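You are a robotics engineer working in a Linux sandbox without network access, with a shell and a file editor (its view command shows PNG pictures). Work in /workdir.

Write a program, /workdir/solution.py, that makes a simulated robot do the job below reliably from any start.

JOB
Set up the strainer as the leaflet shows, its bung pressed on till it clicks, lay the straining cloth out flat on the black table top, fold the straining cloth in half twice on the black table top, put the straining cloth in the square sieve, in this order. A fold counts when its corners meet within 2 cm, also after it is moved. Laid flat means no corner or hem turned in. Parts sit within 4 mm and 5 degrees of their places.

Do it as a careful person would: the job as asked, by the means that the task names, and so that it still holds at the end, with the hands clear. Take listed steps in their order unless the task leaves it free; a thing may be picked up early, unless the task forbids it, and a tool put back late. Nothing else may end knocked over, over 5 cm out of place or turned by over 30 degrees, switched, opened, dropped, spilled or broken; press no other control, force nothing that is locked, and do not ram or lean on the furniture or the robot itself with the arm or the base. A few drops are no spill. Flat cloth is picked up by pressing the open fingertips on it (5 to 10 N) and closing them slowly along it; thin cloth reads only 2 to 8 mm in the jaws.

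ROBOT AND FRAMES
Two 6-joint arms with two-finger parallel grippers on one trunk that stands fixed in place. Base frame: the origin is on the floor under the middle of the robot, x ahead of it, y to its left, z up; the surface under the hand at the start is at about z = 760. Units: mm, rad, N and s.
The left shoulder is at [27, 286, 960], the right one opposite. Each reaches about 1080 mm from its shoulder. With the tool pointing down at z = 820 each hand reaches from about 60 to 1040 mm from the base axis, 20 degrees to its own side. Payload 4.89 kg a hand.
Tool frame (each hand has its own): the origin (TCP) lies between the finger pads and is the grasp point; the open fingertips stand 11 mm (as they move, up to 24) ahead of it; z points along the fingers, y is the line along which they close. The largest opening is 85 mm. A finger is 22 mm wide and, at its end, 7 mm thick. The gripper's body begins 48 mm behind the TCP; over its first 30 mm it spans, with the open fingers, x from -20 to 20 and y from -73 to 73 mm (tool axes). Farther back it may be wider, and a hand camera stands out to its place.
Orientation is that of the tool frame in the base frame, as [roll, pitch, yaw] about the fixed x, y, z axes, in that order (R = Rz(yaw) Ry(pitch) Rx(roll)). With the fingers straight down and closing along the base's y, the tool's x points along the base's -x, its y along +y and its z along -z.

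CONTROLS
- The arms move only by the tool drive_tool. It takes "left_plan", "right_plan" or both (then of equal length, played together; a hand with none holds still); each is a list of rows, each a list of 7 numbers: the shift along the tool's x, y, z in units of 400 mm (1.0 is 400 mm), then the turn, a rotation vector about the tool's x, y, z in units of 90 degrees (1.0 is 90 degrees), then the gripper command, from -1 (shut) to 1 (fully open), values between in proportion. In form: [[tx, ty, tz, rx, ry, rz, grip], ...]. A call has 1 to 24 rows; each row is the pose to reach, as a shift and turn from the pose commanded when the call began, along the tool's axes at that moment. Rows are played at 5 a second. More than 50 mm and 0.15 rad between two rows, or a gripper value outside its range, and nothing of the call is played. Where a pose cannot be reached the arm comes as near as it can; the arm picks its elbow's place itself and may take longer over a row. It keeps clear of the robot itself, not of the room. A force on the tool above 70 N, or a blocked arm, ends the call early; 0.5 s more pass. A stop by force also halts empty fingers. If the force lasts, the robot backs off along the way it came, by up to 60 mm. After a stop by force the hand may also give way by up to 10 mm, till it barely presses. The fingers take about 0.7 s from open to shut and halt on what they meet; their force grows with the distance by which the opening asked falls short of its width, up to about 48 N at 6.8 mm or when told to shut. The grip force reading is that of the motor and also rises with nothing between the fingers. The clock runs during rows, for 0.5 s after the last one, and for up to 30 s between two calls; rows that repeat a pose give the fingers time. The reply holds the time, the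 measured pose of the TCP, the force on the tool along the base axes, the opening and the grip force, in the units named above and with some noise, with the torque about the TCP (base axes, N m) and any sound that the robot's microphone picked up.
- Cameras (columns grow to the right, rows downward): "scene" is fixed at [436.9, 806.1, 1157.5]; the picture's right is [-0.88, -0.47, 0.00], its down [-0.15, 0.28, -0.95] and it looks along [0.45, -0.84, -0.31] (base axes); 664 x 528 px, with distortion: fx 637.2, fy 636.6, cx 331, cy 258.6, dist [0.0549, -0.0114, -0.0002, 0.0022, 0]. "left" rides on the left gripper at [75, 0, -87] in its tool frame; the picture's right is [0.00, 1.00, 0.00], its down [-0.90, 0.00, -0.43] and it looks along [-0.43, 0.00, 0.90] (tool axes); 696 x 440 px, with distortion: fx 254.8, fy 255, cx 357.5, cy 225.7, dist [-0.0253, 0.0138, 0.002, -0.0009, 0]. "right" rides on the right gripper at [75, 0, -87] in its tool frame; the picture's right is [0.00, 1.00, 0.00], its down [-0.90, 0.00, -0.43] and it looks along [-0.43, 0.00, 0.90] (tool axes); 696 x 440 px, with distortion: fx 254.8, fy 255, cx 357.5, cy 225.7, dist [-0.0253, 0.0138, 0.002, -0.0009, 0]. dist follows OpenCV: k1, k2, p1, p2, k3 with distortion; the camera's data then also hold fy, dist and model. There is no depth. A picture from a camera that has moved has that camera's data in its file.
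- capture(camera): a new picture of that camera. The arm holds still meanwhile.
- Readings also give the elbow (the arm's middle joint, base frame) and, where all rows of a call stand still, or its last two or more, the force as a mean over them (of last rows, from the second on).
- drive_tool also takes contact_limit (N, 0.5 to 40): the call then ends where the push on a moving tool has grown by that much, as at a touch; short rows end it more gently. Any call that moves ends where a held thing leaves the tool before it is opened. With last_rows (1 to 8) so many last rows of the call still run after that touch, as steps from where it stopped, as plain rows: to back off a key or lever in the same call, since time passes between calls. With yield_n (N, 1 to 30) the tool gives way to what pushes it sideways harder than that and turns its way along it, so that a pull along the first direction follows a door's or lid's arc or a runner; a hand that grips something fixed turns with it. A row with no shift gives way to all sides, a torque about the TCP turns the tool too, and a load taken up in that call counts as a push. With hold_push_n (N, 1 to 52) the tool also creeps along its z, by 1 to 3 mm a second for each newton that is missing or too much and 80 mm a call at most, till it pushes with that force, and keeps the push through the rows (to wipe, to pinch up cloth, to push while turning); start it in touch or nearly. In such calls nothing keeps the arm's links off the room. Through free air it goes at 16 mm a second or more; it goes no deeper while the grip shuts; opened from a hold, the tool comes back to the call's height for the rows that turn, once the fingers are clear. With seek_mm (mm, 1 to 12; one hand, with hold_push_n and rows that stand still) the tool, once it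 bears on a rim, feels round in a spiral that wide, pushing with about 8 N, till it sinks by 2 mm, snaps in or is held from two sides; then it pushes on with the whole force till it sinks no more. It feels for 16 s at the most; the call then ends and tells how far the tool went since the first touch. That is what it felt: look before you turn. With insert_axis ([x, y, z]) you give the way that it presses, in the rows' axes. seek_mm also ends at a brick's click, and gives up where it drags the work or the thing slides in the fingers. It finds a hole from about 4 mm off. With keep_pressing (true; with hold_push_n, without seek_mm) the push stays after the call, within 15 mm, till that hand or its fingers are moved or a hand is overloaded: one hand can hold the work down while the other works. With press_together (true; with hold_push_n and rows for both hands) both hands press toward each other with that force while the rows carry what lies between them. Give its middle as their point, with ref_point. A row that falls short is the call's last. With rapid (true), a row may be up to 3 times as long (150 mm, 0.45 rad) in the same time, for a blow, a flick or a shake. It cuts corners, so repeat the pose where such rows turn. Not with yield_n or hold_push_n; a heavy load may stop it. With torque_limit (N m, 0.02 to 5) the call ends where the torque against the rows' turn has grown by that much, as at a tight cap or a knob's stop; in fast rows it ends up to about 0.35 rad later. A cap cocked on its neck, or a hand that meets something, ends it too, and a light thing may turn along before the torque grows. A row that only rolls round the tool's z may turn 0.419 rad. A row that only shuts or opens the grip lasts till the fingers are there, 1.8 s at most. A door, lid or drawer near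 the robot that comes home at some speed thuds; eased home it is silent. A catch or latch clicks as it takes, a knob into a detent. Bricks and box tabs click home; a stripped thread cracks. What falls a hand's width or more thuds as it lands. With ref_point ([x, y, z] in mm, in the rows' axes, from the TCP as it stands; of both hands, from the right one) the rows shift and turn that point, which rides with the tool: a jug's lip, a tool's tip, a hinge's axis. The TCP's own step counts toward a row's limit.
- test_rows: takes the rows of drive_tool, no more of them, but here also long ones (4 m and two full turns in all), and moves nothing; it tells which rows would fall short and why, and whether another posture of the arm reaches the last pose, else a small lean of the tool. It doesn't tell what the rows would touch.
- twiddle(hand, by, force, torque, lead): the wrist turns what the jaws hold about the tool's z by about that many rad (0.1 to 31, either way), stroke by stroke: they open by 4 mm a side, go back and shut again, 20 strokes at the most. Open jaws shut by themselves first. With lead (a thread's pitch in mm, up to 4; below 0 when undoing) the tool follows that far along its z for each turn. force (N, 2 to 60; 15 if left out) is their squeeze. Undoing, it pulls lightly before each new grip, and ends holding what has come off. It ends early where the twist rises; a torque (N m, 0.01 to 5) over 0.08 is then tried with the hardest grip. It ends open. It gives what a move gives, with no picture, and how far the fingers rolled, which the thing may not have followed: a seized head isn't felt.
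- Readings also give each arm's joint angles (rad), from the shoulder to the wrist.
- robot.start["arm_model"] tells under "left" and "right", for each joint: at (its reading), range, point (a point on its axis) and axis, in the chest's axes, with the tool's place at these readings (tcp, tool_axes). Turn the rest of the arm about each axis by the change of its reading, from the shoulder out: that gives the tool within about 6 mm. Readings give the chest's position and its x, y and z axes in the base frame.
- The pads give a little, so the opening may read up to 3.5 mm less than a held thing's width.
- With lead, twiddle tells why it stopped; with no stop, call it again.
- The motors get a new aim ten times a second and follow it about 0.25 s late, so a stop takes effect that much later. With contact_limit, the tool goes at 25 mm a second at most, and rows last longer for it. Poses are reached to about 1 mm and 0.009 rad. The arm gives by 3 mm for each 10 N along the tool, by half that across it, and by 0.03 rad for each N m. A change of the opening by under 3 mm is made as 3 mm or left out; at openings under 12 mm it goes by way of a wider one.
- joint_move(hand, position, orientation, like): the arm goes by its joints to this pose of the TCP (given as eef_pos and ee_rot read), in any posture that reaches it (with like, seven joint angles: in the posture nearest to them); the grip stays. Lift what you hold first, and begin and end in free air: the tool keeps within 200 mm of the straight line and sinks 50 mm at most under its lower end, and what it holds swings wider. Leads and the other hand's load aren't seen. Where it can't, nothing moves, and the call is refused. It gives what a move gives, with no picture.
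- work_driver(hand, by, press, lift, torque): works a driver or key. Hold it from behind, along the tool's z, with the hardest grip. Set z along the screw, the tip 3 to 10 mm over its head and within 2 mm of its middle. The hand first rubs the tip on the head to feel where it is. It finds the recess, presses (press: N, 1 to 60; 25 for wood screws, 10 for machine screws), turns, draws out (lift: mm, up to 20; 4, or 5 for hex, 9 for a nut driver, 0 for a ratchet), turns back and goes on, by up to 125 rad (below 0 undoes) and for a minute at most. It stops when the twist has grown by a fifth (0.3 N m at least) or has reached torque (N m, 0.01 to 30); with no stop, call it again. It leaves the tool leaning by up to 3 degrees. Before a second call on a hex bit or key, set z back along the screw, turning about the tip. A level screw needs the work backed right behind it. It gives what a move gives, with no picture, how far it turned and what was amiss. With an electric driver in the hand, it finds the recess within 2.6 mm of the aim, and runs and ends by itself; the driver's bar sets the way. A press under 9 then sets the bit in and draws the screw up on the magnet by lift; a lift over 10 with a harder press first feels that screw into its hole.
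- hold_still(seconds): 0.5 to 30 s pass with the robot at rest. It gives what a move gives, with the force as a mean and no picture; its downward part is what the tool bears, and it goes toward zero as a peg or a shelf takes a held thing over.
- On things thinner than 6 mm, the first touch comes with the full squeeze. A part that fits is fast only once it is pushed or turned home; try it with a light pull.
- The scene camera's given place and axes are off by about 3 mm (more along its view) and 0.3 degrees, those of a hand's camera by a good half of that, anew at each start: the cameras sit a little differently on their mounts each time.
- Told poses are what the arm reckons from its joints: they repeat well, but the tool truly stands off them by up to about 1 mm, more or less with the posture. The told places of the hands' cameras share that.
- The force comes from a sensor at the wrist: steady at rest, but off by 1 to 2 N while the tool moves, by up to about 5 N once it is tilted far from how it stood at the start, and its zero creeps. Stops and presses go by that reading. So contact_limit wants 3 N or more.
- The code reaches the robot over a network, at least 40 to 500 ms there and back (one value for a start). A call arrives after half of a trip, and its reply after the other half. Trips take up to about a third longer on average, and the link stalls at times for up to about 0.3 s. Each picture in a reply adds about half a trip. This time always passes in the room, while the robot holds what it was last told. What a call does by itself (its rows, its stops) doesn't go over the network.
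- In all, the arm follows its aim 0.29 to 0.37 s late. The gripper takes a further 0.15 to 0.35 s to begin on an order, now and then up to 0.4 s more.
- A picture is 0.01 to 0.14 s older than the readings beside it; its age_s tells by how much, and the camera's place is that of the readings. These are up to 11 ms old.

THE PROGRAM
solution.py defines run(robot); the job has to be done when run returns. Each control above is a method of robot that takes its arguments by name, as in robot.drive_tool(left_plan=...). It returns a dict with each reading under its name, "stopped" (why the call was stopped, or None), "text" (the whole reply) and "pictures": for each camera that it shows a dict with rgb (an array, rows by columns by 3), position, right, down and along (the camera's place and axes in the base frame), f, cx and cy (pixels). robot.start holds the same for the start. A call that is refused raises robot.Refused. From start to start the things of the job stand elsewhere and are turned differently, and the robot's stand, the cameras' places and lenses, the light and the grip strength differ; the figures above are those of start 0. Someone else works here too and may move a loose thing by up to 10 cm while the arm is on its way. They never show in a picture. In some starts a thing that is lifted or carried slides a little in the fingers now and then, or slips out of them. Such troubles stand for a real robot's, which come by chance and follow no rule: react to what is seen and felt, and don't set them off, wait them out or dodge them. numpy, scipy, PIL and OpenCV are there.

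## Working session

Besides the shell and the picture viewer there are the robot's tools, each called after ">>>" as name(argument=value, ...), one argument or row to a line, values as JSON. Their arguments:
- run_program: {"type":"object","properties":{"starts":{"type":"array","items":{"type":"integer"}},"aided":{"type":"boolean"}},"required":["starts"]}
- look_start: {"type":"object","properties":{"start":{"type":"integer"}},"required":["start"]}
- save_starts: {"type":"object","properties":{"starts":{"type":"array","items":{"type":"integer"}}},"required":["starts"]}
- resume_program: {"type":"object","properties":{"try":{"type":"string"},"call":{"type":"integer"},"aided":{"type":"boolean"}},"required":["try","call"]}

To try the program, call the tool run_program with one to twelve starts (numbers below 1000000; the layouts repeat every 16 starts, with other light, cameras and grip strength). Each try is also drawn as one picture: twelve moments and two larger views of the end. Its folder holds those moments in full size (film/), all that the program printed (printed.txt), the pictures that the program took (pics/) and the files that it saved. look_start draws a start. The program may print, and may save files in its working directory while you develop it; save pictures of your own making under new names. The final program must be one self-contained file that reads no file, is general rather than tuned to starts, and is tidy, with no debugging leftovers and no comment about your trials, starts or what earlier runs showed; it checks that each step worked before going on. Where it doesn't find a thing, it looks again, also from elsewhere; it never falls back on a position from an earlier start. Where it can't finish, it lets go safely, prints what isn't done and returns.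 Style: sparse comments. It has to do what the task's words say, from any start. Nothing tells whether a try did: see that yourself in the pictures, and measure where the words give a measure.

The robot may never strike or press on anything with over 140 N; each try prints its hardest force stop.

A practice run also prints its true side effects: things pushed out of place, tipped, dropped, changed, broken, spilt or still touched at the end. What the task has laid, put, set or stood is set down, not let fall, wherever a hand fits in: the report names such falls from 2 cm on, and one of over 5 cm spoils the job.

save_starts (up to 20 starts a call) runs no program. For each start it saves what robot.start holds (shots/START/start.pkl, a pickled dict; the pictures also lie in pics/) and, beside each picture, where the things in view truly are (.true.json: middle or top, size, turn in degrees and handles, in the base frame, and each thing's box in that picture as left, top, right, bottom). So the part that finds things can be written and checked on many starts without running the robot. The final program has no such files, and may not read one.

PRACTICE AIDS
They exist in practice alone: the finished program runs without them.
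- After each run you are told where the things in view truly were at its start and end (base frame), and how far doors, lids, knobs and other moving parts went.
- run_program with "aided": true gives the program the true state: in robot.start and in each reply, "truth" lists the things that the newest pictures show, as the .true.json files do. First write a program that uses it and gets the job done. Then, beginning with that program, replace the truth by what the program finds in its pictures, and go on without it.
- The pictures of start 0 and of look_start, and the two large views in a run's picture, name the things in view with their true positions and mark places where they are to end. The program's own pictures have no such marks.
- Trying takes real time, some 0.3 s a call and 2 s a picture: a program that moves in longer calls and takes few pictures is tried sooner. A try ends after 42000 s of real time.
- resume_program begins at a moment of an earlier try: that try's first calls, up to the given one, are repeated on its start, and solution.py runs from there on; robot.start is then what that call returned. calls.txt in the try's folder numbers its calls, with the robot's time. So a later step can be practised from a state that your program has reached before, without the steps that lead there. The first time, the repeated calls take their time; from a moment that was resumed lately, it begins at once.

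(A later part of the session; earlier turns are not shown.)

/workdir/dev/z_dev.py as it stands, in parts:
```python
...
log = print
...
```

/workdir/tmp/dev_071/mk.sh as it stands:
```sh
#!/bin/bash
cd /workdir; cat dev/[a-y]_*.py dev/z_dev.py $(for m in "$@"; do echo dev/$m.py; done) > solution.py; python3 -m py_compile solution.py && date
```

>>> run_program(
  starts=[66,39,40,111,48,58],
  aided=true,
)

```text
start 66: the program ran to its end; ended at 59 s after 32 calls; force stops 0; side effects: st bung is still touched; picture: runs/114_start66/film.png
truly, at the start (base frame, mm): straining pan middle [644.0, 215.0, 790.0], turned -148.0 degrees; support bar middle [463.0, -385.0, 781.0], turned -103.0 degrees; support bar middle [507.0, -395.0, 781.0], turned -103.0 degrees; support bar middle [552.0, -406.0, 781.0], turned -103.0 degrees; square sieve middle [790.0, -474.0, 786.0], turned -160.0 degrees; drain bung middle [479.0, -12.0, 772.0], turned 13.0 degrees; straining cloth middle [682.0, -127.0, 779.0], its own corners [[639.0, -157.0, 761.0], [704.0, -183.0, 761.0], [796.0, -110.0, 761.0], [562.0, -32.0, 761.0]], 35% lying open; black table top top [675.0, -50.0, 760.0], turned 0.0 degrees; square sieve top [790.0, -474.0, 772.0], turned -160.0 degrees; sieve board middle [626.0, -423.0, 768.0], turned -103.0 degrees; strainer leaflet middle [949.0, 23.0, 893.0], turned -88.0 degrees
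truly, at the end (base frame, mm): straining pan middle [644.0, 215.0, 790.0], turned -148.0 degrees; support bar middle [463.0, -385.0, 781.0], turned -103.0 degrees; support bar middle [507.0, -395.0, 781.0], turned -103.0 degrees; support bar middle [552.0, -406.0, 781.0], turned -103.0 degrees; square sieve middle [790.0, -474.0, 786.0], turned -160.0 degrees; drain bung middle [644.0, 215.0, 778.0], turned 88.0 degrees; straining cloth middle [682.0, -127.0, 779.0], its own corners [[639.0, -157.0, 761.0], [704.0, -183.0, 761.0], [796.0, -110.0, 761.0], [562.0, -32.0, 761.0]], 35% lying open; black table top top [675.0, -50.0, 760.0], turned 0.0 degrees; square sieve top [790.0, -474.0, 772.0], turned -160.0 degrees; aluminium guide bar middle [700.0, 480.0, 769.0], turned -2.0 degrees; sieve board middle [626.0, -423.0, 768.0], turned -103.0 degrees; strainer leaflet middle [949.0, 23.0, 893.0], turned -88.0 degrees
TypeError: Job.let_go() takes 2 positional arguments but 4 were given

start 39: the program ran to its end; ended at 60 s after 32 calls; force stops 0; side effects: st bung is still touched; picture: runs/114_start39/film.png
truly, at the start (base frame, mm): straining pan middle [602.0, 342.0, 790.0], turned -81.0 degrees; support bar middle [398.0, -309.0, 781.0], turned -84.0 degrees; support bar middle [443.0, -303.0, 781.0], turned -84.0 degrees; support bar middle [489.0, -298.0, 781.0], turned -84.0 degrees; square sieve middle [668.0, -323.0, 786.0], turned -39.0 degrees; drain bung middle [465.0, 168.0, 772.0], turned 95.0 degrees; straining cloth middle [624.0, -8.0, 778.0], its own corners [[616.0, -38.0, 761.0], [695.0, -56.0, 770.0], [708.0, 47.0, 761.0], [486.0, 25.0, 761.0]], 33% lying open; black table top top [625.0, 50.0, 760.0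], turned 0.0 degrees; square sieve top [668.0, -323.0, 772.0], turned -39.0 degrees; sieve board middle [565.0, -290.0, 768.0], turned -84.0 degrees; strainer leaflet middle [923.0, 137.0, 893.0], turned -93.0 degrees
truly, at the end (base frame, mm): straining pan middle [601.0, 343.0, 790.0], turned -81.0 degrees; support bar middle [398.0, -309.0, 781.0], turned -84.0 degrees; support bar middle [443.0, -303.0, 781.0], turned -84.0 degrees; support bar middle [489.0, -298.0, 781.0], turned -84.0 degrees; square sieve middle [668.0, -323.0, 786.0], turned -39.0 degrees; drain bung middle [601.0, 343.0, 778.0], turned 51.0 degrees; straining cloth middle [624.0, -8.0, 778.0], its own corners [[616.0, -38.0, 761.0], [695.0, -56.0, 770.0], [708.0, 47.0, 761.0], [486.0, 25.0, 761.0]], 33% lying open; black table top top [625.0, 50.0, 760.0], turned 0.0 degrees; square sieve top [668.0, -323.0, 772.0], turned -39.0 degrees; aluminium guide bar middle [650.0, 580.0, 769.0], turned -2.0 degrees; strainer leaflet middle [923.0, 137.0, 893.0], turned -93.0 degrees
TypeError: Job.let_go() takes 2 positional arguments but 4 were given

start 40: the program ran to its end; ended at 51 s after 31 calls; force stops 0; side effects: st bung is still touched; picture: runs/114_start40/film.png
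truly, at the start (base frame, mm): straining pan middle [561.0, 418.0, 790.0], turned 4.0 degrees; support bar middle [382.0, -289.0, 781.0], turned -72.0 degrees; support bar middle [426.0, -275.0, 781.0], turned -72.0 degrees; support bar middle [470.0, -261.0, 781.0], turned -72.0 degrees; square sieve middle [809.0, -303.0, 784.0], turned 104.0 degrees; drain bung middle [433.0, 184.0, 772.0], turned 74.0 degrees; straining cloth middle [642.0, 58.0, 776.0], its own corners [[602.0, 45.0, 761.0], [681.0, -63.0, 770.0], [753.0, 56.0, 761.0], [528.0, 172.0, 761.0]], 37% lying open; black table top top [625.0, 100.0, 760.0], turned 0.0 degrees; square sieve top [808.0, -303.0, 770.0], turned 104.0 degrees; sieve board middle [542.0, -237.0, 768.0], turned -72.0 degrees; aluminium guide bar middle [650.0, 630.0, 769.0], turned -2.0 degrees
truly, at the end (base frame, mm): straining pan middle [561.0, 418.0, 790.0], turned 4.0 degrees; support bar middle [382.0, -289.0, 781.0], turned -72.0 degrees; support bar middle [426.0, -275.0, 781.0], turned -72.0 degrees; support bar middle [470.0, -261.0, 781.0], turned -72.0 degrees; square sieve middle [809.0, -303.0, 784.0], turned 104.0 degrees; drain bung middle [561.0, 418.0, 778.0], turned 29.0 degrees; straining cloth middle [642.0, 58.0, 776.0], its own corners [[602.0, 45.0, 761.0], [681.0, -63.0, 770.0], [753.0, 56.0, 761.0], [528.0, 172.0, 761.0]], 37% lying open; black table top top [625.0, 100.0, 760.0], turned 0.0 degrees; square sieve top [808.0, -303.0, 770.0], turned 104.0 degrees; aluminium guide bar middle [650.0, 630.0, 769.0], turned -2.0 degrees
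TypeError: Job.let_go() takes 2 positional arguments but 4 were given

start 111: the program ran to its end; ended at 67 s after 33 calls; force stops 0; side effects: st bung is still touched; picture: runs/114_start111/film.png
truly, at the start (base frame, mm): straining pan middle [678.0, 359.0, 790.0], turned 85.0 degrees; support bar middle [358.0, -166.0, 781.0], turned -95.0 degrees; support bar middle [404.0, -170.0, 781.0], turned -95.0 degrees; support bar middle [450.0, -175.0, 781.0], turned -95.0 degrees; square sieve middle [673.0, -222.0, 786.0], turned -9.0 degrees; drain bung middle [418.0, 138.0, 772.0], turned 112.0 degrees; straining cloth middle [678.0, 65.0, 781.0], its own corners [[641.0, 51.0, 761.0], [699.0, -25.0, 760.0], [730.0, 62.0, 802.0], [581.0, 173.0, 761.0]], 21% lying open; black table top top [625.0, 100.0, 760.0], turned 0.0 degrees; square sieve top [673.0, -222.0, 772.0], turned -9.0 degrees; sieve board middle [525.0, -182.0, 768.0], turned -95.0 degrees; strainer leaflet middle [920.0, 94.0, 893.0], turned -92.0 degrees; aluminium guide bar middle [650.0, 630.0, 769.0], turned -2.0 degrees
truly, at the end (base frame, mm): straining pan middle [679.0, 359.0, 790.0], turned 85.0 degrees; support bar middle [358.0, -166.0, 781.0], turned -95.0 degrees; support bar middle [404.0, -170.0, 781.0], turned -95.0 degrees; support bar middle [450.0, -175.0, 781.0], turned -95.0 degrees; square sieve middle [673.0, -222.0, 786.0], turned -9.0 degrees; drain bung middle [679.0, 359.0, 778.0], turned -162.0 degrees; straining cloth middle [678.0, 65.0, 781.0], its own corners [[641.0, 51.0, 761.0], [699.0, -25.0, 760.0], [730.0, 62.0, 802.0], [581.0, 173.0, 761.0]], 21% lying open; black table top top [625.0, 100.0, 760.0], turned 0.0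 degrees; square sieve top [673.0, -222.0, 772.0], turned -9.0 degrees; aluminium guide bar middle [650.0, 630.0, 769.0], turned -2.0 degrees; strainer leaflet middle [920.0, 94.0, 893.0], turned -92.0 degrees; sieve board middle [525.0, -182.0, 768.0], turned -95.0 degrees
TypeError: Job.let_go() takes 2 positional arguments but 4 were given

start 48: the program ran to its end; ended at 57 s after 33 calls; force stops 0; side effects: st bung is still touched; picture: runs/114_start48/film.png
truly, at the start (base frame, mm): straining pan middle [820.0, 320.0, 790.0], turned 2.0 degrees; support bar middle [642.0, -408.0, 781.0], turned -94.0 degrees; support bar middle [688.0, -412.0, 781.0], turned -94.0 degrees; support bar middle [734.0, -415.0, 781.0], turned -94.0 degrees; square sieve middle [981.0, -441.0, 786.0], turned -36.0 degrees; drain bung middle [611.0, 17.0, 772.0], turned -37.0 degrees; straining cloth middle [704.0, -49.0, 781.0], its own corners [[677.0, -96.0, 761.0], [776.0, -86.0, 761.0], [753.0, -32.0, 826.0], [560.0, -20.0, 761.0]], 21% lying open; black table top top [775.0, 0.0, 760.0], turned 0.0 degrees; square sieve top [981.0, -441.0, 772.0], turned -36.0 degrees
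truly, at the end (base frame, mm): straining pan middle [820.0, 320.0, 790.0], turned 2.0 degrees; support bar middle [642.0, -408.0, 781.0], turned -94.0 degrees; support bar middle [688.0, -412.0, 781.0], turned -94.0 degrees; support bar middle [734.0, -415.0, 781.0], turned -94.0 degrees; square sieve middle [981.0, -441.0, 786.0], turned -36.0 degrees; drain bung middle [820.0, 320.0, 778.0], turned 53.0 degrees; straining cloth middle [704.0, -48.0, 780.0], its own corners [[677.0, -97.0, 761.0], [776.0, -85.0, 761.0], [751.0, -32.0, 825.0], [559.0, -21.0, 761.0]], 21% lying open; black table top top [775.0, 0.0, 760.0], turned 0.0 degrees; square sieve top [981.0, -441.0, 772.0], turned -36.0 degrees; aluminium guide bar middle [800.0, 530.0, 769.0], turned -2.0 degrees; strainer leaflet middle [1070.0, 33.0, 893.0], turned -91.0 degrees
TypeError: Job.let_go() takes 2 positional arguments but 4 were given

start 58: the program ran to its end; ended at 61 s after 33 calls; force stops 0; side effects: st bung is still touched; picture: runs/114_start58/film.png
truly, at the start (base frame, mm): straining pan middle [518.0, 347.0, 790.0], turned 6.0 degrees; support bar middle [401.0, -375.0, 781.0], turned -80.0 degrees; support bar middle [446.0, -367.0, 781.0], turned -80.0 degrees; support bar middle [491.0, -358.0, 781.0], turned -80.0 degrees; square sieve middle [719.0, -381.0, 786.0], turned -30.0 degrees; drain bung middle [409.0, 85.0, 772.0], turned 19.0 degrees; straining cloth middle [664.0, 48.0, 779.0], its own corners [[634.0, 30.0, 761.0], [719.0, 2.0, 761.0], [773.0, 80.0, 761.0], [589.0, 144.0, 761.0]], 27% lying open; black table top top [625.0, 100.0, 760.0], turned 0.0 degrees; square sieve top [719.0, -381.0, 772.0], turned -30.0 degrees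; sieve board middle [566.0, -345.0, 768.0], turned -80.0 degrees; aluminium guide bar middle [650.0, 630.0, 769.0], turned -2.0 degrees; strainer leaflet middle [868.0, 82.0, 893.0], turned -94.0 degrees
truly, at the end (base frame, mm): straining pan middle [518.0, 348.0, 790.0], turned 6.0 degrees; support bar middle [401.0, -375.0, 781.0], turned -80.0 degrees; support bar middle [446.0, -367.0, 781.0], turned -80.0 degrees; support bar middle [491.0, -358.0, 781.0], turned -80.0 degrees; square sieve middle [719.0, -381.0, 786.0], turned -30.0 degrees; drain bung middle [518.0, 348.0, 778.0], turned -26.0 degrees; straining cloth middle [664.0, 48.0, 779.0], its own corners [[634.0, 30.0, 761.0], [719.0, 2.0, 761.0], [773.0, 80.0, 761.0], [589.0, 144.0, 761.0]], 27% lying open; black table top top [625.0, 100.0, 760.0], turned 0.0 degrees; square sieve top [719.0, -381.0, 772.0], turned -30.0 degrees; aluminium guide bar middle [650.0, 630.0, 769.0], turned -2.0 degrees; sieve board middle [566.0, -345.0, 768.0], turned -80.0 degrees; strainer leaflet middle [868.0, 82.0, 893.0], turned -94.0 degrees
TypeError: Job.let_go() takes 2 positional arguments but 4 were given
```

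```bash
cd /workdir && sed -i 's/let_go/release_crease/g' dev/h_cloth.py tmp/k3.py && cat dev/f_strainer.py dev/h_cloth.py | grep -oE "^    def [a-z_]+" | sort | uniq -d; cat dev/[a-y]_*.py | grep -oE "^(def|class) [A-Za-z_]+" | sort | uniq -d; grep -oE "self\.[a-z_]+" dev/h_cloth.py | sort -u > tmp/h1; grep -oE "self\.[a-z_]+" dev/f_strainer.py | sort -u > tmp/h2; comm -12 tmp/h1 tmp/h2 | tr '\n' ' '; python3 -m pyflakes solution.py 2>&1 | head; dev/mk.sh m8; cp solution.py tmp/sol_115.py
```

```text
    def __init__
    def recover
self.arms self.fit_sieve_step self.measure_sieve self.overview self.pan self.persist self.set_pan self.sieve self.sighting self.table 
python3.13: No module named pyflakes
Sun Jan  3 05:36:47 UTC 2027
```

>>> run_program(
  starts=[66,39,40,111,48,58],
  aided=true,
)

```text
start 66: the program ran to its end; ended at 1598 s after 706 calls; force stops 0; side effects: none; picture: runs/115_start66/film.png
truly, at the start (base frame, mm): straining pan middle [644.0, 215.0, 790.0], turned -148.0 degrees; support bar middle [463.0, -385.0, 781.0], turned -103.0 degrees; support bar middle [507.0, -395.0, 781.0], turned -103.0 degrees; support bar middle [552.0, -406.0, 781.0], turned -103.0 degrees; square sieve middle [790.0, -474.0, 786.0], turned -160.0 degrees; drain bung middle [479.0, -12.0, 772.0], turned 13.0 degrees; straining cloth middle [682.0, -127.0, 779.0], its own corners [[639.0, -157.0, 761.0], [704.0, -183.0, 761.0], [796.0, -110.0, 761.0], [562.0, -32.0, 761.0]], 35% lying open; black table top top [675.0, -50.0, 760.0], turned 0.0 degrees; square sieve top [790.0, -474.0, 772.0], turned -160.0 degrees; sieve board middle [626.0, -423.0, 768.0], turned -103.0 degrees; strainer leaflet middle [949.0, 23.0, 893.0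], turned -88.0 degrees
truly, at the end (base frame, mm): straining pan middle [644.0, 215.0, 790.0], turned -148.0 degrees; support bar middle [680.0, 154.0, 803.0], turned -149.0 degrees; support bar middle [644.0, 214.0, 803.0], turned -149.0 degrees; support bar middle [607.0, 274.0, 803.0], turned -149.0 degrees; square sieve middle [644.0, 213.0, 827.0], turned -149.0 degrees; straining cloth middle [346.0, -71.0, 768.0], its own corners [[350.0, -26.0, 764.0], [373.0, -260.0, 764.0], [420.0, -136.0, 761.0], [277.0, -4.0, 762.0]], 42% lying open; black table top top [675.0, -50.0, 760.0], turned 0.0 degrees; square sieve top [644.0, 213.0, 813.0], turned -149.0 degrees; sieve board middle [626.0, -423.0, 768.0], turned -103.0 degrees

start 39: the program ran to its end; ended at 1579 s after 824 calls; force stops 0; side effects: none; picture: runs/115_start39/film.png
truly, at the start (base frame, mm): straining pan middle [602.0, 342.0, 790.0], turned -81.0 degrees; support bar middle [398.0, -309.0, 781.0], turned -84.0 degrees; support bar middle [443.0, -303.0, 781.0], turned -84.0 degrees; support bar middle [489.0, -298.0, 781.0], turned -84.0 degrees; square sieve middle [668.0, -323.0, 786.0], turned -39.0 degrees; drain bung middle [465.0, 168.0, 772.0], turned 95.0 degrees; straining cloth middle [624.0, -8.0, 778.0], its own corners [[616.0, -38.0, 761.0], [695.0, -56.0, 770.0], [708.0, 47.0, 761.0], [486.0, 25.0, 761.0]], 33% lying open; black table top top [625.0, 50.0, 760.0], turned 0.0 degrees; square sieve top [668.0, -323.0, 772.0], turned -39.0 degrees; sieve board middle [565.0, -290.0, 768.0], turned -84.0 degrees; strainer leaflet middle [923.0, 137.0, 893.0], turned -93.0 degrees
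truly, at the end (base frame, mm): straining pan middle [602.0, 342.0, 790.0], turned -81.0 degrees; support bar middle [533.0, 333.0, 803.0], turned -81.0 degrees; support bar middle [601.0, 343.0, 803.0], turned -80.0 degrees; support bar middle [672.0, 354.0, 803.0], turned -81.0 degrees; square sieve middle [602.0, 341.0, 827.0], turned 9.0 degrees; straining cloth middle [409.0, 118.0, 762.0], its own corners [[454.0, 215.0, 761.0], [451.0, 207.0, 761.0], [452.0, 212.0, 764.0], [453.0, 213.0, 762.0]], 26% lying open; black table top top [625.0, 50.0, 760.0], turned 0.0 degrees; square sieve top [602.0, 341.0, 813.0], turned -81.0 degrees; strainer leaflet middle [923.0, 137.0, 893.0], turned -93.0 degrees
RuntimeError: dev cap

start 40: the program ran to its end; ended at 645 s after 298 calls; force stops 0; side effects: none; picture: runs/115_start40/film.png
truly, at the start (base frame, mm): straining pan middle [561.0, 418.0, 790.0], turned 4.0 degrees; support bar middle [382.0, -289.0, 781.0], turned -72.0 degrees; support bar middle [426.0, -275.0, 781.0], turned -72.0 degrees; support bar middle [470.0, -261.0, 781.0], turned -72.0 degrees; square sieve middle [809.0, -303.0, 784.0], turned 104.0 degrees; drain bung middle [433.0, 184.0, 772.0], turned 74.0 degrees; straining cloth middle [642.0, 58.0, 776.0], its own corners [[602.0, 45.0, 761.0], [681.0, -63.0, 770.0], [753.0, 56.0, 761.0], [528.0, 172.0, 761.0]], 37% lying open; black table top top [625.0, 100.0, 760.0], turned 0.0 degrees; square sieve top [808.0, -303.0, 770.0], turned 104.0 degrees; sieve board middle [542.0, -237.0, 768.0], turned -72.0 degrees; aluminium guide bar middle [650.0, 630.0, 769.0], turned -2.0 degrees
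truly, at the end (base frame, mm): straining pan middle [559.0, 419.0, 790.0], turned 4.0 degrees; support bar middle [382.0, -289.0, 781.0], turned -72.0 degrees; support bar middle [426.0, -275.0, 781.0], turned -72.0 degrees; support bar middle [470.0, -261.0, 781.0], turned -72.0 degrees; square sieve middle [809.0, -303.0, 784.0], turned 104.0 degrees; drain bung middle [559.0, 419.0, 778.0], turned 44.0 degrees; straining cloth middle [642.0, 58.0, 776.0], its own corners [[602.0, 45.0, 761.0], [681.0, -63.0, 770.0], [753.0, 56.0, 761.0], [528.0, 172.0, 761.0]], 37% lying open; black table top top [625.0, 100.0, 760.0], turned 0.0 degrees; square sieve top [808.0, -303.0, 770.0], turned 104.0 degrees; aluminium guide bar middle [650.0, 630.0, 769.0], turned -2.0 degrees
RuntimeError: dev cap

start 111: the program ran to its end; ended at 1462 s after 623 calls; force stops 0; side effects: none; picture: runs/115_start111/film.png
truly, at the start (base frame, mm): straining pan middle [678.0, 359.0, 790.0], turned 85.0 degrees; support bar middle [358.0, -166.0, 781.0], turned -95.0 degrees; support bar middle [404.0, -170.0, 781.0], turned -95.0 degrees; support bar middle [450.0, -175.0, 781.0], turned -95.0 degrees; square sieve middle [673.0, -222.0, 786.0], turned -9.0 degrees; drain bung middle [418.0, 138.0, 772.0], turned 112.0 degrees; straining cloth middle [678.0, 65.0, 781.0], its own corners [[641.0, 51.0, 761.0], [699.0, -25.0, 760.0], [730.0, 62.0, 802.0], [581.0, 173.0, 761.0]], 21% lying open; black table top top [625.0, 100.0, 760.0], turned 0.0 degrees; square sieve top [673.0, -222.0, 772.0], turned -9.0 degrees; sieve board middle [525.0, -182.0, 768.0], turned -95.0 degrees; strainer leaflet middle [920.0, 94.0, 893.0], turned -92.0 degrees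; aluminium guide bar middle [650.0, 630.0, 769.0], turned -2.0 degrees
truly, at the end (base frame, mm): straining pan middle [679.0, 359.0, 790.0], turned 85.0 degrees; support bar middle [748.0, 353.0, 803.0], turned -95.0 degrees; support bar middle [679.0, 359.0, 803.0], turned -95.0 degrees; support bar middle [610.0, 365.0, 803.0], turned -95.0 degrees; square sieve middle [679.0, 358.0, 827.0], turned -5.0 degrees; straining cloth middle [680.0, 344.0, 817.0], its own corners [[759.0, 417.0, 814.0], [763.0, 413.0, 819.0], [764.0, 413.0, 820.0], [766.0, 388.0, 820.0]], 27% lying open; black table top top [625.0, 100.0, 760.0], turned 0.0 degrees; square sieve top [679.0, 358.0, 813.0], turned 85.0 degrees; aluminium guide bar middle [650.0, 630.0, 769.0], turned -2.0 degrees; sieve board middle [525.0, -182.0, 768.0], turned -95.0 degrees; strainer leaflet middle [920.0, 94.0, 893.0], turned -92.0 degrees

start 48: the program ran to its end; ended at 1351 s after 650 calls; force stops 0; side effects: none; picture: runs/115_start48/film.png
truly, at the start (base frame, mm): straining pan middle [820.0, 320.0, 790.0], turned 2.0 degrees; support bar middle [642.0, -408.0, 781.0], turned -94.0 degrees; support bar middle [688.0, -412.0, 781.0], turned -94.0 degrees; support bar middle [734.0, -415.0, 781.0], turned -94.0 degrees; square sieve middle [981.0, -441.0, 786.0], turned -36.0 degrees; drain bung middle [611.0, 17.0, 772.0], turned -37.0 degrees; straining cloth middle [704.0, -49.0, 781.0], its own corners [[677.0, -96.0, 761.0], [776.0, -86.0, 761.0], [753.0, -32.0, 826.0], [560.0, -20.0, 761.0]], 21% lying open; black table top top [775.0, 0.0, 760.0], turned 0.0 degrees; square sieve top [981.0, -441.0, 772.0], turned -36.0 degrees
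truly, at the end (base frame, mm): straining pan middle [820.0, 320.0, 790.0], turned 2.0 degrees; support bar middle [822.0, 250.0, 803.0], turned -178.0 degrees; support bar middle [820.0, 320.0, 803.0], turned -178.0 degrees; support bar middle [817.0, 391.0, 803.0], turned -178.0 degrees; square sieve middle [820.0, 319.0, 827.0], turned 92.0 degrees; straining cloth middle [643.0, -34.0, 768.0], its own corners [[730.0, -131.0, 761.0], [730.0, -163.0, 761.0], [746.0, 142.0, 762.0], [473.0, 8.0, 765.0]], 58% lying open; black table top top [775.0, 0.0, 760.0], turned 0.0 degrees; square sieve top [820.0, 319.0, 813.0], turned 2.0 degrees; sieve board middle [809.0, -421.0, 768.0], turned -94.0 degrees; strainer leaflet middle [1070.0, 33.0, 893.0], turned -91.0 degrees; aluminium guide bar middle [800.0, 530.0, 769.0], turned -2.0 degrees

start 58: the program ran to its end; ended at 1248 s after 620 calls; force stops 1, the hardest at 83 N; side effects: none; picture: runs/115_start58/film.png
truly, at the start (base frame, mm): straining pan middle [518.0, 347.0, 790.0], turned 6.0 degrees; support bar middle [401.0, -375.0, 781.0], turned -80.0 degrees; support bar middle [446.0, -367.0, 781.0], turned -80.0 degrees; support bar middle [491.0, -358.0, 781.0], turned -80.0 degrees; square sieve middle [719.0, -381.0, 786.0], turned -30.0 degrees; drain bung middle [409.0, 85.0, 772.0], turned 19.0 degrees; straining cloth middle [664.0, 48.0, 779.0], its own corners [[634.0, 30.0, 761.0], [719.0, 2.0, 761.0], [773.0, 80.0, 761.0], [589.0, 144.0, 761.0]], 27% lying open; black table top top [625.0, 100.0, 760.0], turned 0.0 degrees; square sieve top [719.0, -381.0, 772.0], turned -30.0 degrees; sieve board middle [566.0, -345.0, 768.0], turned -80.0 degrees;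 aluminium guide bar middle [650.0, 630.0, 769.0], turned -2.0 degrees; strainer leaflet middle [868.0, 82.0, 893.0], turned -94.0 degrees
truly, at the end (base frame, mm): straining pan middle [518.0, 347.0, 790.0], turned 6.0 degrees; support bar middle [525.0, 277.0, 803.0], turned -174.0 degrees; support bar middle [517.0, 348.0, 803.0], turned -174.0 degrees; support bar middle [511.0, 418.0, 803.0], turned -174.0 degrees; square sieve middle [518.0, 346.0, 827.0], turned 6.0 degrees; straining cloth middle [452.0, 9.0, 762.0], its own corners [[592.0, 180.0, 761.0], [282.0, 150.0, 761.0], [317.0, -166.0, 761.0], [625.0, -112.0, 767.0]], 97% lying open; black table top top [625.0, 100.0, 760.0], turned 0.0 degrees; square sieve top [518.0, 346.0, 813.0], turned 6.0 degrees; sieve board middle [566.0, -345.0, 768.0], turned -80.0 degrees; strainer leaflet middle [868.0, 82.0, 893.0], turned -94.0 degrees
```

```bash
cd /workdir; cat dev/lg2; for s in 66 39; do echo "=== $s"; sed -n '/ASSEMBLED/,$p' runs/115_start$s/log.txt | grep -E "ACT|STATE|half|box|again|mishap|Stopped|sieve|>>|the cloth|slants|while" | grep -v "STATE fold1" | cut -c1-230; done
```

```text
#!/usr/bin/env python3
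# lg2 run starts... : one line per cloth round
import sys,re,glob
run=sys.argv[1]
for s in sys.argv[2:]:
    L=open(f'/workdir/runs/{run}_start{s}/log.txt').read().split('\n');print('==',s);out='';tr='';on=False
    for l in L:
        if 'ASSEMBLED' in l: on=True
        if not on: continue
        m=re.match(r'\[(\d+) (\d+)s p(\d+)\] (.*)',l)
        if not m:
            if 'Error' in l: out+=' !'+l[:80]
            continue
        c,t,p,x=m.groups();x=x.strip()
        nums=lambda z:[float(v) for v in re.findall(r'-?\d+\.?\d*(?:e-?\d+)?',z)]
        if x.startswith('truth'):
            n=nums(x);tr=' '.join(f'{int(n[3*i])},{int(n[3*i+1])}'+('^' if n[3*i+2]>772 else '') for i in range(4))+f' o{n[13]}'
            K=[n[3*i:3*i+3] for i in range(4)];import math;g=max(math.dist(a,b) for a in K for b in K)
            if g<60: tr+=f' GAP{g:.0f}'
        elif x.startswith('quad'):
            print(out);n=nums(x);out=f'{c} p{p} {tr} a{n[17]:.2f}'+(' cut' if n[18]>0 else '')
            if n[17]>.85 or n[16]<12: out+=' S'+'/'.join(str(int(v)) for v in n[8:12])+f' b{max(n[12:16]):.0f} s{n[16]:.0f}'
            tr=''
        elif x.startswith('ACT'): out+=' |'+re.sub(r' \d$','',x[4:]) if 'fold' not in x else ' |'+x[4:]
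        elif x.startswith('plan') and 'smooth' not in out:
            h=re.findall(r"'(\w)\w+', array\(\[ *(-?\d+)\., *(-?\d+)\.\]",x);k=re.match(r'plan \[(\d*)',x).group(1)
            out+=(f' #{k}' if k!='0' else '')+' '+' '.join(f'{a}{b},{c}' for a,b,c in h)
        elif x.startswith(('pinched','deeper')): out+=' w'+'/'.join(f'{v:.1f}' for v in nums(x)[:2])
        elif x.startswith('box'): out+=' B'+'/'.join(f'{v:.0f}' for v in nums(x))
        elif x.startswith('TIPS ease'): out+=' e'+x[9]
        elif x.startswith('span'): out+=f' sp{nums(x)[0]:.0f}'
        elif x.startswith('lay'):
            n=nums(x);out+=f' {"away" if n[2]>0 else "tow"}@{int(n[0])},{int(n[1])}'+(f'x{n[4]}/{n[5]}/{n[6]}' if (n[4],n[5])!=(1,0) else '')
        elif x.startswith(('TIPS','box','sieve [','gentle','corners','>>','ASSEM','plan','Trace','if _S')): pass
        else: out+=' !'+x.replace('the cloth: ','')[:int(90)]
    print(out)
=== 66
[216 425s p58] ACT hem st0 1
[225 465s p58] the cloth: the fingers didn't get hold of the cloth
[233 474s p60] ACT pair st0 2
[256 534s p63] ACT pair st0 2
[263 552s p63]    >> left hand out of reach, approached as far as the arm can: row 10 (row 10: joint 3 at its end (1 is at the shoulder); short by 18.0 mm and 0.035 rad)
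[263 552s p63] the cloth: the left hand can't get there
[274 574s p65] ACT pair st0 2
[297 633s p68] ACT pair st0 2
[317 676s p71] ACT pair st0 2
[336 717s p74] ACT pair st1 2
[357 767s p77] ACT pair st0 2
[380 826s p80] ACT smooth
[395 854s p82] ACT smooth
[410 880s p84] ACT pair st1 2
[432 936s p87] ACT smooth
[447 963s p89] ACT smooth
[462 989s p91] ACT pair st2 2
[485 1048s p94] ACT pair st3 2
[508 1106s p97] ACT smooth
[523 1133s p99] ACT fold
[541 1191s p102] half [ 565. -100.  760.] [454. 200. 760.] [304. 147. 760.] [3. 3. 2. 1.] [ 4. -3.  0.] 320.34236463575587 159.37942205495636
[541 1191s p102] slants 0.8 0.7
[544 1194s p104] STATE raised [-1. -1.  0.] [-0. -1.  0.] ([(85.1, [432, 26, 322]), (1.6, [435, -111, 57])], [[560, -97, 6], [448, 195, 10], [450, 195, 1], [556, -100, 6]], 'gap', 314)
[552 1212s p106] STATE shut [14.67 13.85 17.16 12.24] 194.10486 ([(1.9, [528, -87, 23]), (1.6, [422, -122, 27])], [[559, -93, 40], [449, 192, 9], [451, 191, 1], [556, -93, 37]], 'gap', 307)
[555 1223s p107] STATE down 0.6 ([(1.9, [434, 163, 11]), (1.9, [328, 120, 12])], [[456, 184, 28], [448, 194, 11], [452, 192, 1], [454, 182, 28]], 'gap', 28)
[558 1230s p108] STATE off ([(17.9, [429, 192, 99]), (17.9, [297, 107, 98])], [[445, 195, 6], [450, 197, 5], [451, 193, 1], [450, 192, 5]], 'gap', 8)
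[563 1241s p110] sieve [643.43 212.85 844.24   0.54  -0.     0.  ] 1.0
[566 1246s p112] box [8.5 5.1] [7.7 3.7 0.  3.7] [3.5 3.6 1.6 2. ] 2.9 0.0
[566 1246s p112] ACT transfer
[574 1262s p113] STATE scooped ([(1.6, [424, 43, 7]), (85.1, [440, -461, 260])], [[443, 201, 6], [445, 210, 10], [447, 208, 1], [449, 196, 4]], 'gap', 15)
[580 1280s p115] STATE deeper ([(2.9, [416, 67, 7]), (85.1, [441, -461, 260])], [[439, 217, 6], [441, 227, 10], [443, 225, 1], [445, 212, 4]], 'gap', 16)
[594 1312s p120] in sieve [160. 171. 151. 168.] 1.0894945270620344 0.0 (array([2.86, 2.12, 3.05, 3.99]), 4.51947147690413)
[594 1312s p120] box [ 4.7 18.3] [ 4.5 15.3 -4.7 12.1] [2.9 2.1 3.1 4. ] 4.5 0.0
[612 1358s p122] ACT pair st0 2
[632 1403s p125] ACT pair st0 2
[647 1447s p126] the cloth: the cloth isn't in the fingers
[663 1484s p128] ACT hem st0 1
[685 1546s p131] ACT bulge st1 0
[702 1592s p132] Stopped: no success with the cloth. Not done: spread the cloth, fold it twice and put it in the sieve.
=== 39
[213 418s p62] ACT pair st0 2
[234 476s p65] ACT smooth
[249 504s p67] ACT pair st0 2
[273 555s p72] ACT smooth
[288 581s p74] ACT fold
[306 633s p77] half [ 511. -113.  760.] [454. 204. 760.] [297. 177. 760.] [4. 6. 1. 1.] [ 0. -5.  0.] 321.7068822702703 159.0279567627965
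[306 633s p77] slants 0.8 0.7
[309 636s p79] STATE raised [-3. -1.  0.] [-1. -1.  0.] ([(85.3, [406, 31, 321]), (2.1, [384, -100, 56])], [[507, -115, 1], [507, -108, 2], [448, 199, 1], [450, 195, 1]], 'gap', 319)
[317 656s p81] STATE shut [13.8  14.58 13.06 15.86] 220.20076 ([(2.1, [476, -94, 23]), (2.1, [370, -108, 28])], [[509, -107, 33], [506, -97, 40], [448, 197, 1], [450, 193, 1]], 'gap', 311)
[320 667s p82] STATE down 0.8 ([(2.1, [430, 170, 11]), (2.1, [321, 148, 11])], [[459, 189, 27], [455, 191, 16], [451, 194, 1], [453, 190, 1]], 'gap', 27)
[323 673s p83] STATE off ([(18.5, [425, 201, 100]), (18.1, [290, 143, 100])], [[459, 196, 6], [454, 199, 2], [451, 198, 1], [453, 193, 1]], 'gap', 9)
[328 684s p85] sieve [601.3  342.19 844.12  -1.42   0.    -0.  ] 1.0
[331 688s p87] box [8.8 7. ] [3.2 4.4 7.9 3.6] [2.6 2.4 3.8 1.5] 3.8 0.0
[331 688s p87] ACT transfer
[339 705s p88] STATE scooped ([(0.0, [392, 55, 7]), (84.8, [438, -460, 259])], [[460, 208, 6], [455, 210, 2], [452, 209, 1], [454, 205, 1]], 'gap', 9)
[342 712s p88] the cloth: the fingers didn't get hold of all layers
[349 720s p90] box [9.7 6.3] [2.5 6.  8.6 3.9] [3.3 4.4 4.8 1.4] 5.0 0.0
[349 720s p90] ACT transfer
[358 742s p91] STATE scooped ([(0.0, [400, 70, 7]), (84.8, [442, -460, 259])], [[458, 224, 6], [453, 226, 2], [450, 226, 1], [452, 221, 1]], 'gap', 9)
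[361 749s p91] the cloth: the fingers didn't get hold of all layers
[369 761s p93] box [8.6 5.2] [3.1 3.9 7.7 3.7] [2.7 3.3 3.6 2. ] 6.0 0.0
[369 761s p93] ACT transfer
[378 783s p94] STATE scooped ([(0.0, [379, 89, 8]), (84.8, [441, -459, 256])], [[462, 241, 6], [457, 244, 2], [453, 243, 1], [456, 238, 1]], 'gap', 10)
[381 790s p94] the cloth: the fingers didn't get hold of all layers
[389 802s p96] box [9.4 6.2] [3.1 4.6 8.6 2.2] [1.6 3.5 3.4 1.9] 5.9 0.0
[389 802s p96] ACT transfer
[398 824s p97] STATE scooped ([(0.0, [388, 112, 8]), (84.8, [438, -460, 258])], [[460, 265, 6], [454, 267, 2], [451, 266, 1], [454, 262, 1]], 'gap', 10)
[401 831s p97] the cloth: the fingers didn't get hold of all layers
[409 843s p99] ACT pair st0 1
[430 897s p102] ACT hem st1 1
[439 938s p102] the cloth: the fingers didn't get hold of the cloth
[447 948s p104] ACT bulge st1 0
[468 1007s p107] ACT pair st0 2
[477 1030s p107] the cloth: the fingers didn't get hold of the cloth
[484 1040s p109] ACT pair st0 2
[507 1101s p112] ACT fold
[525 1150s p115] half [564. -83. 760.] [457. 218. 760.] [305. 164. 760.] [4. 1. 1. 1.] [-1.  1.  0.] 319.0132606982123 160.4861594444134
[525 1150s p115] slants 0.8 0.7
[528 1152s p117] STATE raised [ 0. -1.  0.] [ 0. -1.  0.] ([(85.3, [435, 40, 321]), (2.1, [438, -98, 57])], [[456, 214, 1], [452, 207, 1], [559, -83, 2], [561, -78, 3]], 'gap', 314)
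[536 1172s p119] STATE shut [13.7  11.32 11.66 12.32] 203.55945 ([(2.1, [528, -70, 22]), (2.1, [425, -107, 27])], [[456, 212, 1], [451, 205, 1], [560, -71, 35], [558, -70, 40]], 'gap', 303)
[539 1183s p120] STATE down 0.6 ([(2.1, [439, 181, 11]), (2.1, [330, 143, 12])], [[455, 214, 1], [451, 207, 1], [461, 203, 26], [458, 206, 22]], 'gap', 27)
[542 1189s p121] STATE off ([(18.1, [429, 210, 100]), (18.1, [302, 134, 101])], [[454, 215, 1], [451, 207, 1], [452, 212, 4], [453, 213, 2]], 'gap', 8)
[547 1200s p123] sieve [601.48 342.13 844.22  -1.42   0.    -0.  ] 1.0
[583 1250s p147] the cloth: the cloth can't be seen on the table
[623 1306s p171] the cloth: the cloth can't be seen on the table
[663 1357s p195] the cloth: the cloth can't be seen on the table
[703 1414s p219] the cloth: the cloth can't be seen on the table
[743 1469s p243] the cloth: the cloth can't be seen on the table
[783 1522s p267] the cloth: the cloth can't be seen on the table
[823 1575s p291] the cloth: the cloth can't be seen on the table
    raise Mishap("the cloth can't be seen on the table")
<run_path>.Mishap: the cloth can't be seen on the table
    self.persist("the cloth", self.cloth_step, CLOTH_ROUNDS)
    if _S["mishaps"] > _S.get("cap", 12): raise RuntimeError("dev cap")
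```

```bash
cd /workdir; cat > dev/lg3 <<'E'
#!/bin/bash
# lg3 RUN starts: actions in short, folds in detail
r=$1; shift
for s in "$@"; do echo "=== $s"; sed -n '/ASSEMBLED/,$p' /workdir/runs/${r}_start$s/log.txt | grep -E "ACT|STATE (shut|off|scooped|deeper|lif)|half|box|Stopped|in sieve|>>|the cloth|while|FINI" | grep -v "^ \|^<" | sed -E 's/\[([0-9]+) [0-9]+s (p[0-9]+)\]/\1 \2/; s/([0-9]\.[0-9])[0-9]+/\1/g; s/, /,/g; s/ 760\.//g; s/  +/ /g' | awk '/ACT (pair|hem|bulge|smooth|sweep)/{printf "%s ", $4; n=1; next} {if(n)print ""; n=0; print substr($0,1,200)}'; echo; done
E
chmod +x dev/lg3; dev/lg3 115 111 48 58; grep -v ">>" runs/115_start40/log.txt | sed -n 1,60p | cut -c1-170 | awk 'NR>8 && NR<32'
```

```text
=== 111
hem bulge 
171 p47 the cloth: the fingers didn't get hold of the cloth
pair pair hem pair pair smooth 
302 p69 ACT fold
320 p72 half [629. 62.] [469. 337.] [330. 258.] [2. 3. 2. 2.] [ 5. -2. 0.] 318.2 159.8
331 p76 STATE shut [17.0 15.0 12.4 8.2 ] 195.2 ([(2.0,[590,68,23]),(1.5,[491,16,27])],[[468,329,3],[617,65,38],[620,68,36],[468,331,1]],'gap',307)
337 p78 STATE off ([(18.0,[443,324,94]),(18.0,[330,220,100])],[[470,329,3],[464,331,3],[470,330,8],[470,332,1]],'gap',7)
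345 p82 box [7.4 5.7] [7.1 2.8 3.7 4.6] [2.7 2.5 3.8 3.1] 3.2 0.0
345 p82 ACT transfer
353 p83 STATE scooped ([(0.0,[466,177,8]),(85.2,[439,-460,260])],[[466,339,3],[460,341,3],[466,340,8],[466,341,1]],'gap',7)
356 p83 the cloth: the fingers didn't get hold of all layers
372 p91 box [7.4 5.4] [7.1 4.2 3.5 4.2] [2.8 4.4 3.5 2. ] 3.0 0.0
372 p91 ACT transfer
380 p92 STATE scooped ([(0.0,[468,193,8]),(85.2,[442,-460,258])],[[455,352,3],[448,354,3],[454,353,8],[455,354,1]],'gap',7)
383 p92 the cloth: the fingers didn't get hold of all layers
390 p94 box [6.4 4.3] [5.8 4.4 3.4 4.4] [2.5 4.5 3.7 1.7] 5.1 0.0
390 p94 ACT transfer
398 p95 STATE scooped ([(0.0,[443,199,7]),(85.2,[440,-460,257])],[[454,365,3],[448,367,3],[454,367,8],[454,368,1]],'gap',7)
401 p95 the cloth: the fingers didn't get hold of all layers
408 p97 box [6.8 4.7] [5.3 4.6 3.6 4.4] [2.8 4.2 3.6 2.1] 4.1 0.0
408 p97 ACT transfer
416 p98 STATE scooped ([(0.5,[443,220,8]),(85.2,[440,-460,258])],[[449,382,4],[443,383,3],[449,381,8],[449,384,1]],'gap',8)
422 p100 STATE deeper ([(0.0,[435,245,8]),(85.2,[440,-460,258])],[[444,397,3],[438,399,3],[444,397,7],[445,399,1]],'gap',7)
425 p100 the cloth: the fingers didn't get hold of all layers
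bulge pair pair 
481 p108 the cloth: the fingers didn't get hold of the cloth
pair pair smooth 
545 p118 ACT fold
563 p121 half [615. 25.] [510. 326.] [359. 272.] [2. 3. 1. 1.] [ 3. -2. 0.] 318.5 160.7
574 p125 STATE shut [16.4 16.8 19.2 15.4] 197.8 ([(2.0,[576,39,23]),(1.5,[473,2,27])],[[475,306,1],[503,314,18],[605,33,48],[608,31,33]],'gap',307)
580 p127 STATE off ([(18.5,[483,319,99]),(18.5,[351,244,99])],[[471,314,1],[499,327,2],[501,332,3],[510,324,6]],'gap',40)
588 p131 box [14.2 4.3] [ 6.9 0.5 12.7 -0.4] [2.9 2.3 8.6 2.2] 8.0 0.0
588 p131 ACT transfer
596 p132 STATE scooped ([(2.8,[478,179,7]),(85.2,[441,-460,259])],[[467,320,1],[496,334,3],[497,339,3],[511,320,6]],'gap',44)
602 p134 STATE deeper ([(2.5,[468,203,9]),(85.2,[441,-460,259])],[[461,335,1],[490,349,3],[491,353,4],[505,333,7]],'gap',44)
608 p136 STATE deeper ([(3.2,[459,227,7]),(85.2,[441,-460,259])],[[458,350,1],[487,364,3],[489,368,4],[502,345,7]],'gap',44)
622 p141 in sieve [155. 168. 161. 155.] 1.0 0.0 (array([2.1,5.2,5.4,1.5]),4.2)
622 p141 box [10.4 8.5] [-0.9 11.9 5.2 -1.2] [2.2 5.2 5.5 1.5] 4.3 100.0
623 p142 FINISHED [[759. 417. 814.]

=== 48
bulge 
196 p54 the cloth: the fingers didn't get hold of the cloth
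bulge pair smooth smooth 
275 p66 ACT fold
293 p69 half [ 580. -102. ] [415. 391.] [359. 479.] [ 3. 2. 50. 1.] [-0. -4. 0.] 520.5 103.6
pair 
323 p76 ACT fold
341 p79 half [578. -92.] [416. 394.] [360. 525.] [ 4. 11. 100. 1.] [-3. 3. 0.] 512.3 142.0
pair 
360 p83 the cloth: the fingers didn't get hold of the cloth
pair 
387 p88 ACT fold
405 p91 half [581. -95.] [421. 394.] [361. 440.] [ 1. 11. 9. 1.] [-0. 1. 0.] 514.5 75.3
pair pair smooth 
470 p103 ACT fold
488 p106 half [ 580. -100. ] [581. 224.] [347. 358.] [ 3. 3. 35. 2.] [-1. -1. 0.] 323.8 269.6
pair pair 
538 p116 ACT fold
556 p119 half [ 578. -101. ] [500. 100.] [359. 445.] [ 2. 77. 26. 2.] [-3. -5. 0.] 215.0 372.6
pair smooth 
601 p128 ACT fold
619 p131 half [ 580. -100. ] [461. 228.] [360. 402.] [2. 7. 1. 2.] [-1. -2. 0.] 348.9 201.4
pair 
646 p136 Stopped: no success with the cloth. Not done: spread the cloth,fold it twice and put it in the sieve.

=== 58
hem 
210 p61 the cloth: the fingers didn't get hold of the cloth
pair pair hem pair pair 
331 p84 ACT fold
349 p87 half [ 487. -179. ] [542. 137.] [384. 160.] [2. 6. 2. 1.] [ 1. -3. 0.] 321.1 159.9
356 p89 >> left hand out of reach,approached as far as the arm can: row 2 (row 2: the arm would meet the other arm; short by 3.0 mm and 0.0 rad)
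356 p89 the cloth: the left hand can't get there
359 p89 >> left hand out of reach,approached as far as the arm can: row 2 (row 2: the arm would meet the other arm; short by 40.0 mm and 0.0 rad)
359 p89 while setting the cloth down: the left hand can't get there
364 p89 >> left hand out of reach,approached as far as the arm can: row 3 (row 3: the arm would meet the other arm; short by 6.0 mm and 0.0 rad)
365 p89 >> right hand out of reach,approached as far as the arm can: row 1 (row 1: the arm would meet the other arm; short by 13.0 mm and 0.0 rad)
366 p89 >> right hand out of reach,approached as far as the arm can: row 1 (row 1: the arm would meet the other arm; short by 13.0 mm and 0.0 rad)
367 p89 >> right hand out of reach,approached as far as the arm can: row 1 (row 1: the arm would meet the other arm; short by 13.0 mm and 0.0 rad)
368 p89 >> right hand out of reach,approached as far as the arm can: row 1 (row 1: the arm would meet the other arm; short by 13.0 mm and 0.0 rad)
369 p89 >> right hand out of reach,approached as far as the arm can: row 1 (row 1: the arm would meet the other arm; short by 13.0 mm and 0.0 rad)
370 p89 >> right hand out of reach,approached as far as the arm can: row 1 (row 1: the arm would meet the other arm; short by 13.0 mm and 0.0 rad)
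371 p89 >> right hand out of reach,approached as far as the arm can: row 1 (row 1: the arm would meet the other arm; short by 13.0 mm and 0.0 rad)
372 p89 >> stopped in row 11 (right hand): the force on the tool passed its limit at 83 N (the readings are from after the stop) (hand on the other arm); the commanded pose is now the measured one
372 p89 the cloth: stopped in row 11 (right hand): the force on the tool passed its limit at 83 N (the readings are from after the stop) (hand on the other arm); the commanded pose is now the measured
pair pair pair smooth smooth smooth pair smooth smooth smooth pair 
560 p115 the cloth: the fingers didn't get hold of the cloth
smooth pair 
591 p119 the cloth: the fingers didn't get hold of the cloth
pair 
616 p122 Stopped: no success with the cloth. Not done: spread the cloth,fold it twice and put it in the sieve.

[44 74s p16] seated? 0 [ 4.34  1.91  0.47 -0.01 -0.02] 0.1927710843373494
[44 74s p16] seated? 1 [  1.92  -0.79 -11.53  -0.     0.04] 0.12681159420289856
[44 74s p16] seated? 2 [-0.05  0.88  7.83 -0.01  0.05] 0.12318840579710146
[52 98s p21] the bars: the bar isn't where it was
[63 114s p25] recheck [ 0.06 -0.38 -0.  ] 1.0
[63 114s p25] seated? 0 [-3.   -0.5  -2.65 -0.01  0.02] 0.18072289156626506
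[63 114s p25] seated? 1 [  0.08   0.3  -12.14  -0.     0.  ] 0.11231884057971014
[63 114s p25] seated? 2 [-1.95  2.4   3.39  0.01  0.1 ] 0.15942028985507245
[73 143s p31] bar [944.23 309.47 792.66   3.16  -0.01] 0.2958579881656805
[73 143s p31] the bars: the bar can't be made out
[84 159s p35] recheck [-0.06  0.3   0.  ] 1.0
[84 159s p35] seated? 0 [-1.41 -3.62 -6.81  0.01  0.  ] 0.212
[84 159s p35] seated? 1 [  1.3   -1.78 -11.69   0.     0.03] 0.11956521739130435
[84 159s p35] seated? 2 [-1.77  1.4   4.69 -0.01  0.1 ] 0.13186813186813187
[95 192s p41] bar [837.64  -3.67 769.96   1.59   0.  ] 0.5579710144927537
[95 192s p41] the bars: the bar can't be made out
[107 213s p45] recheck [-0.04  0.1   0.  ] 1.0
[107 213s p45] seated? 0 [-3.27 -0.63 -3.19 -0.01  0.01] 0.2056451612903226
[107 213s p45] seated? 1 [  1.9   -0.15 -11.63   0.     0.04] 0.12318840579710146
[107 213s p45] seated? 2 [-3.96  0.87  3.94  0.    0.07] 0.14855072463768115
[115 239s p50] the bars: the bar isn't where it was
[126 255s p54] recheck [ 0.13 -0.09 -0.  ] 0.9803921568627451
[126 255s p54] seated? 0 [ 3.33 -0.43 -3.37  0.01 -0.  ] 0.21774193548387097
```

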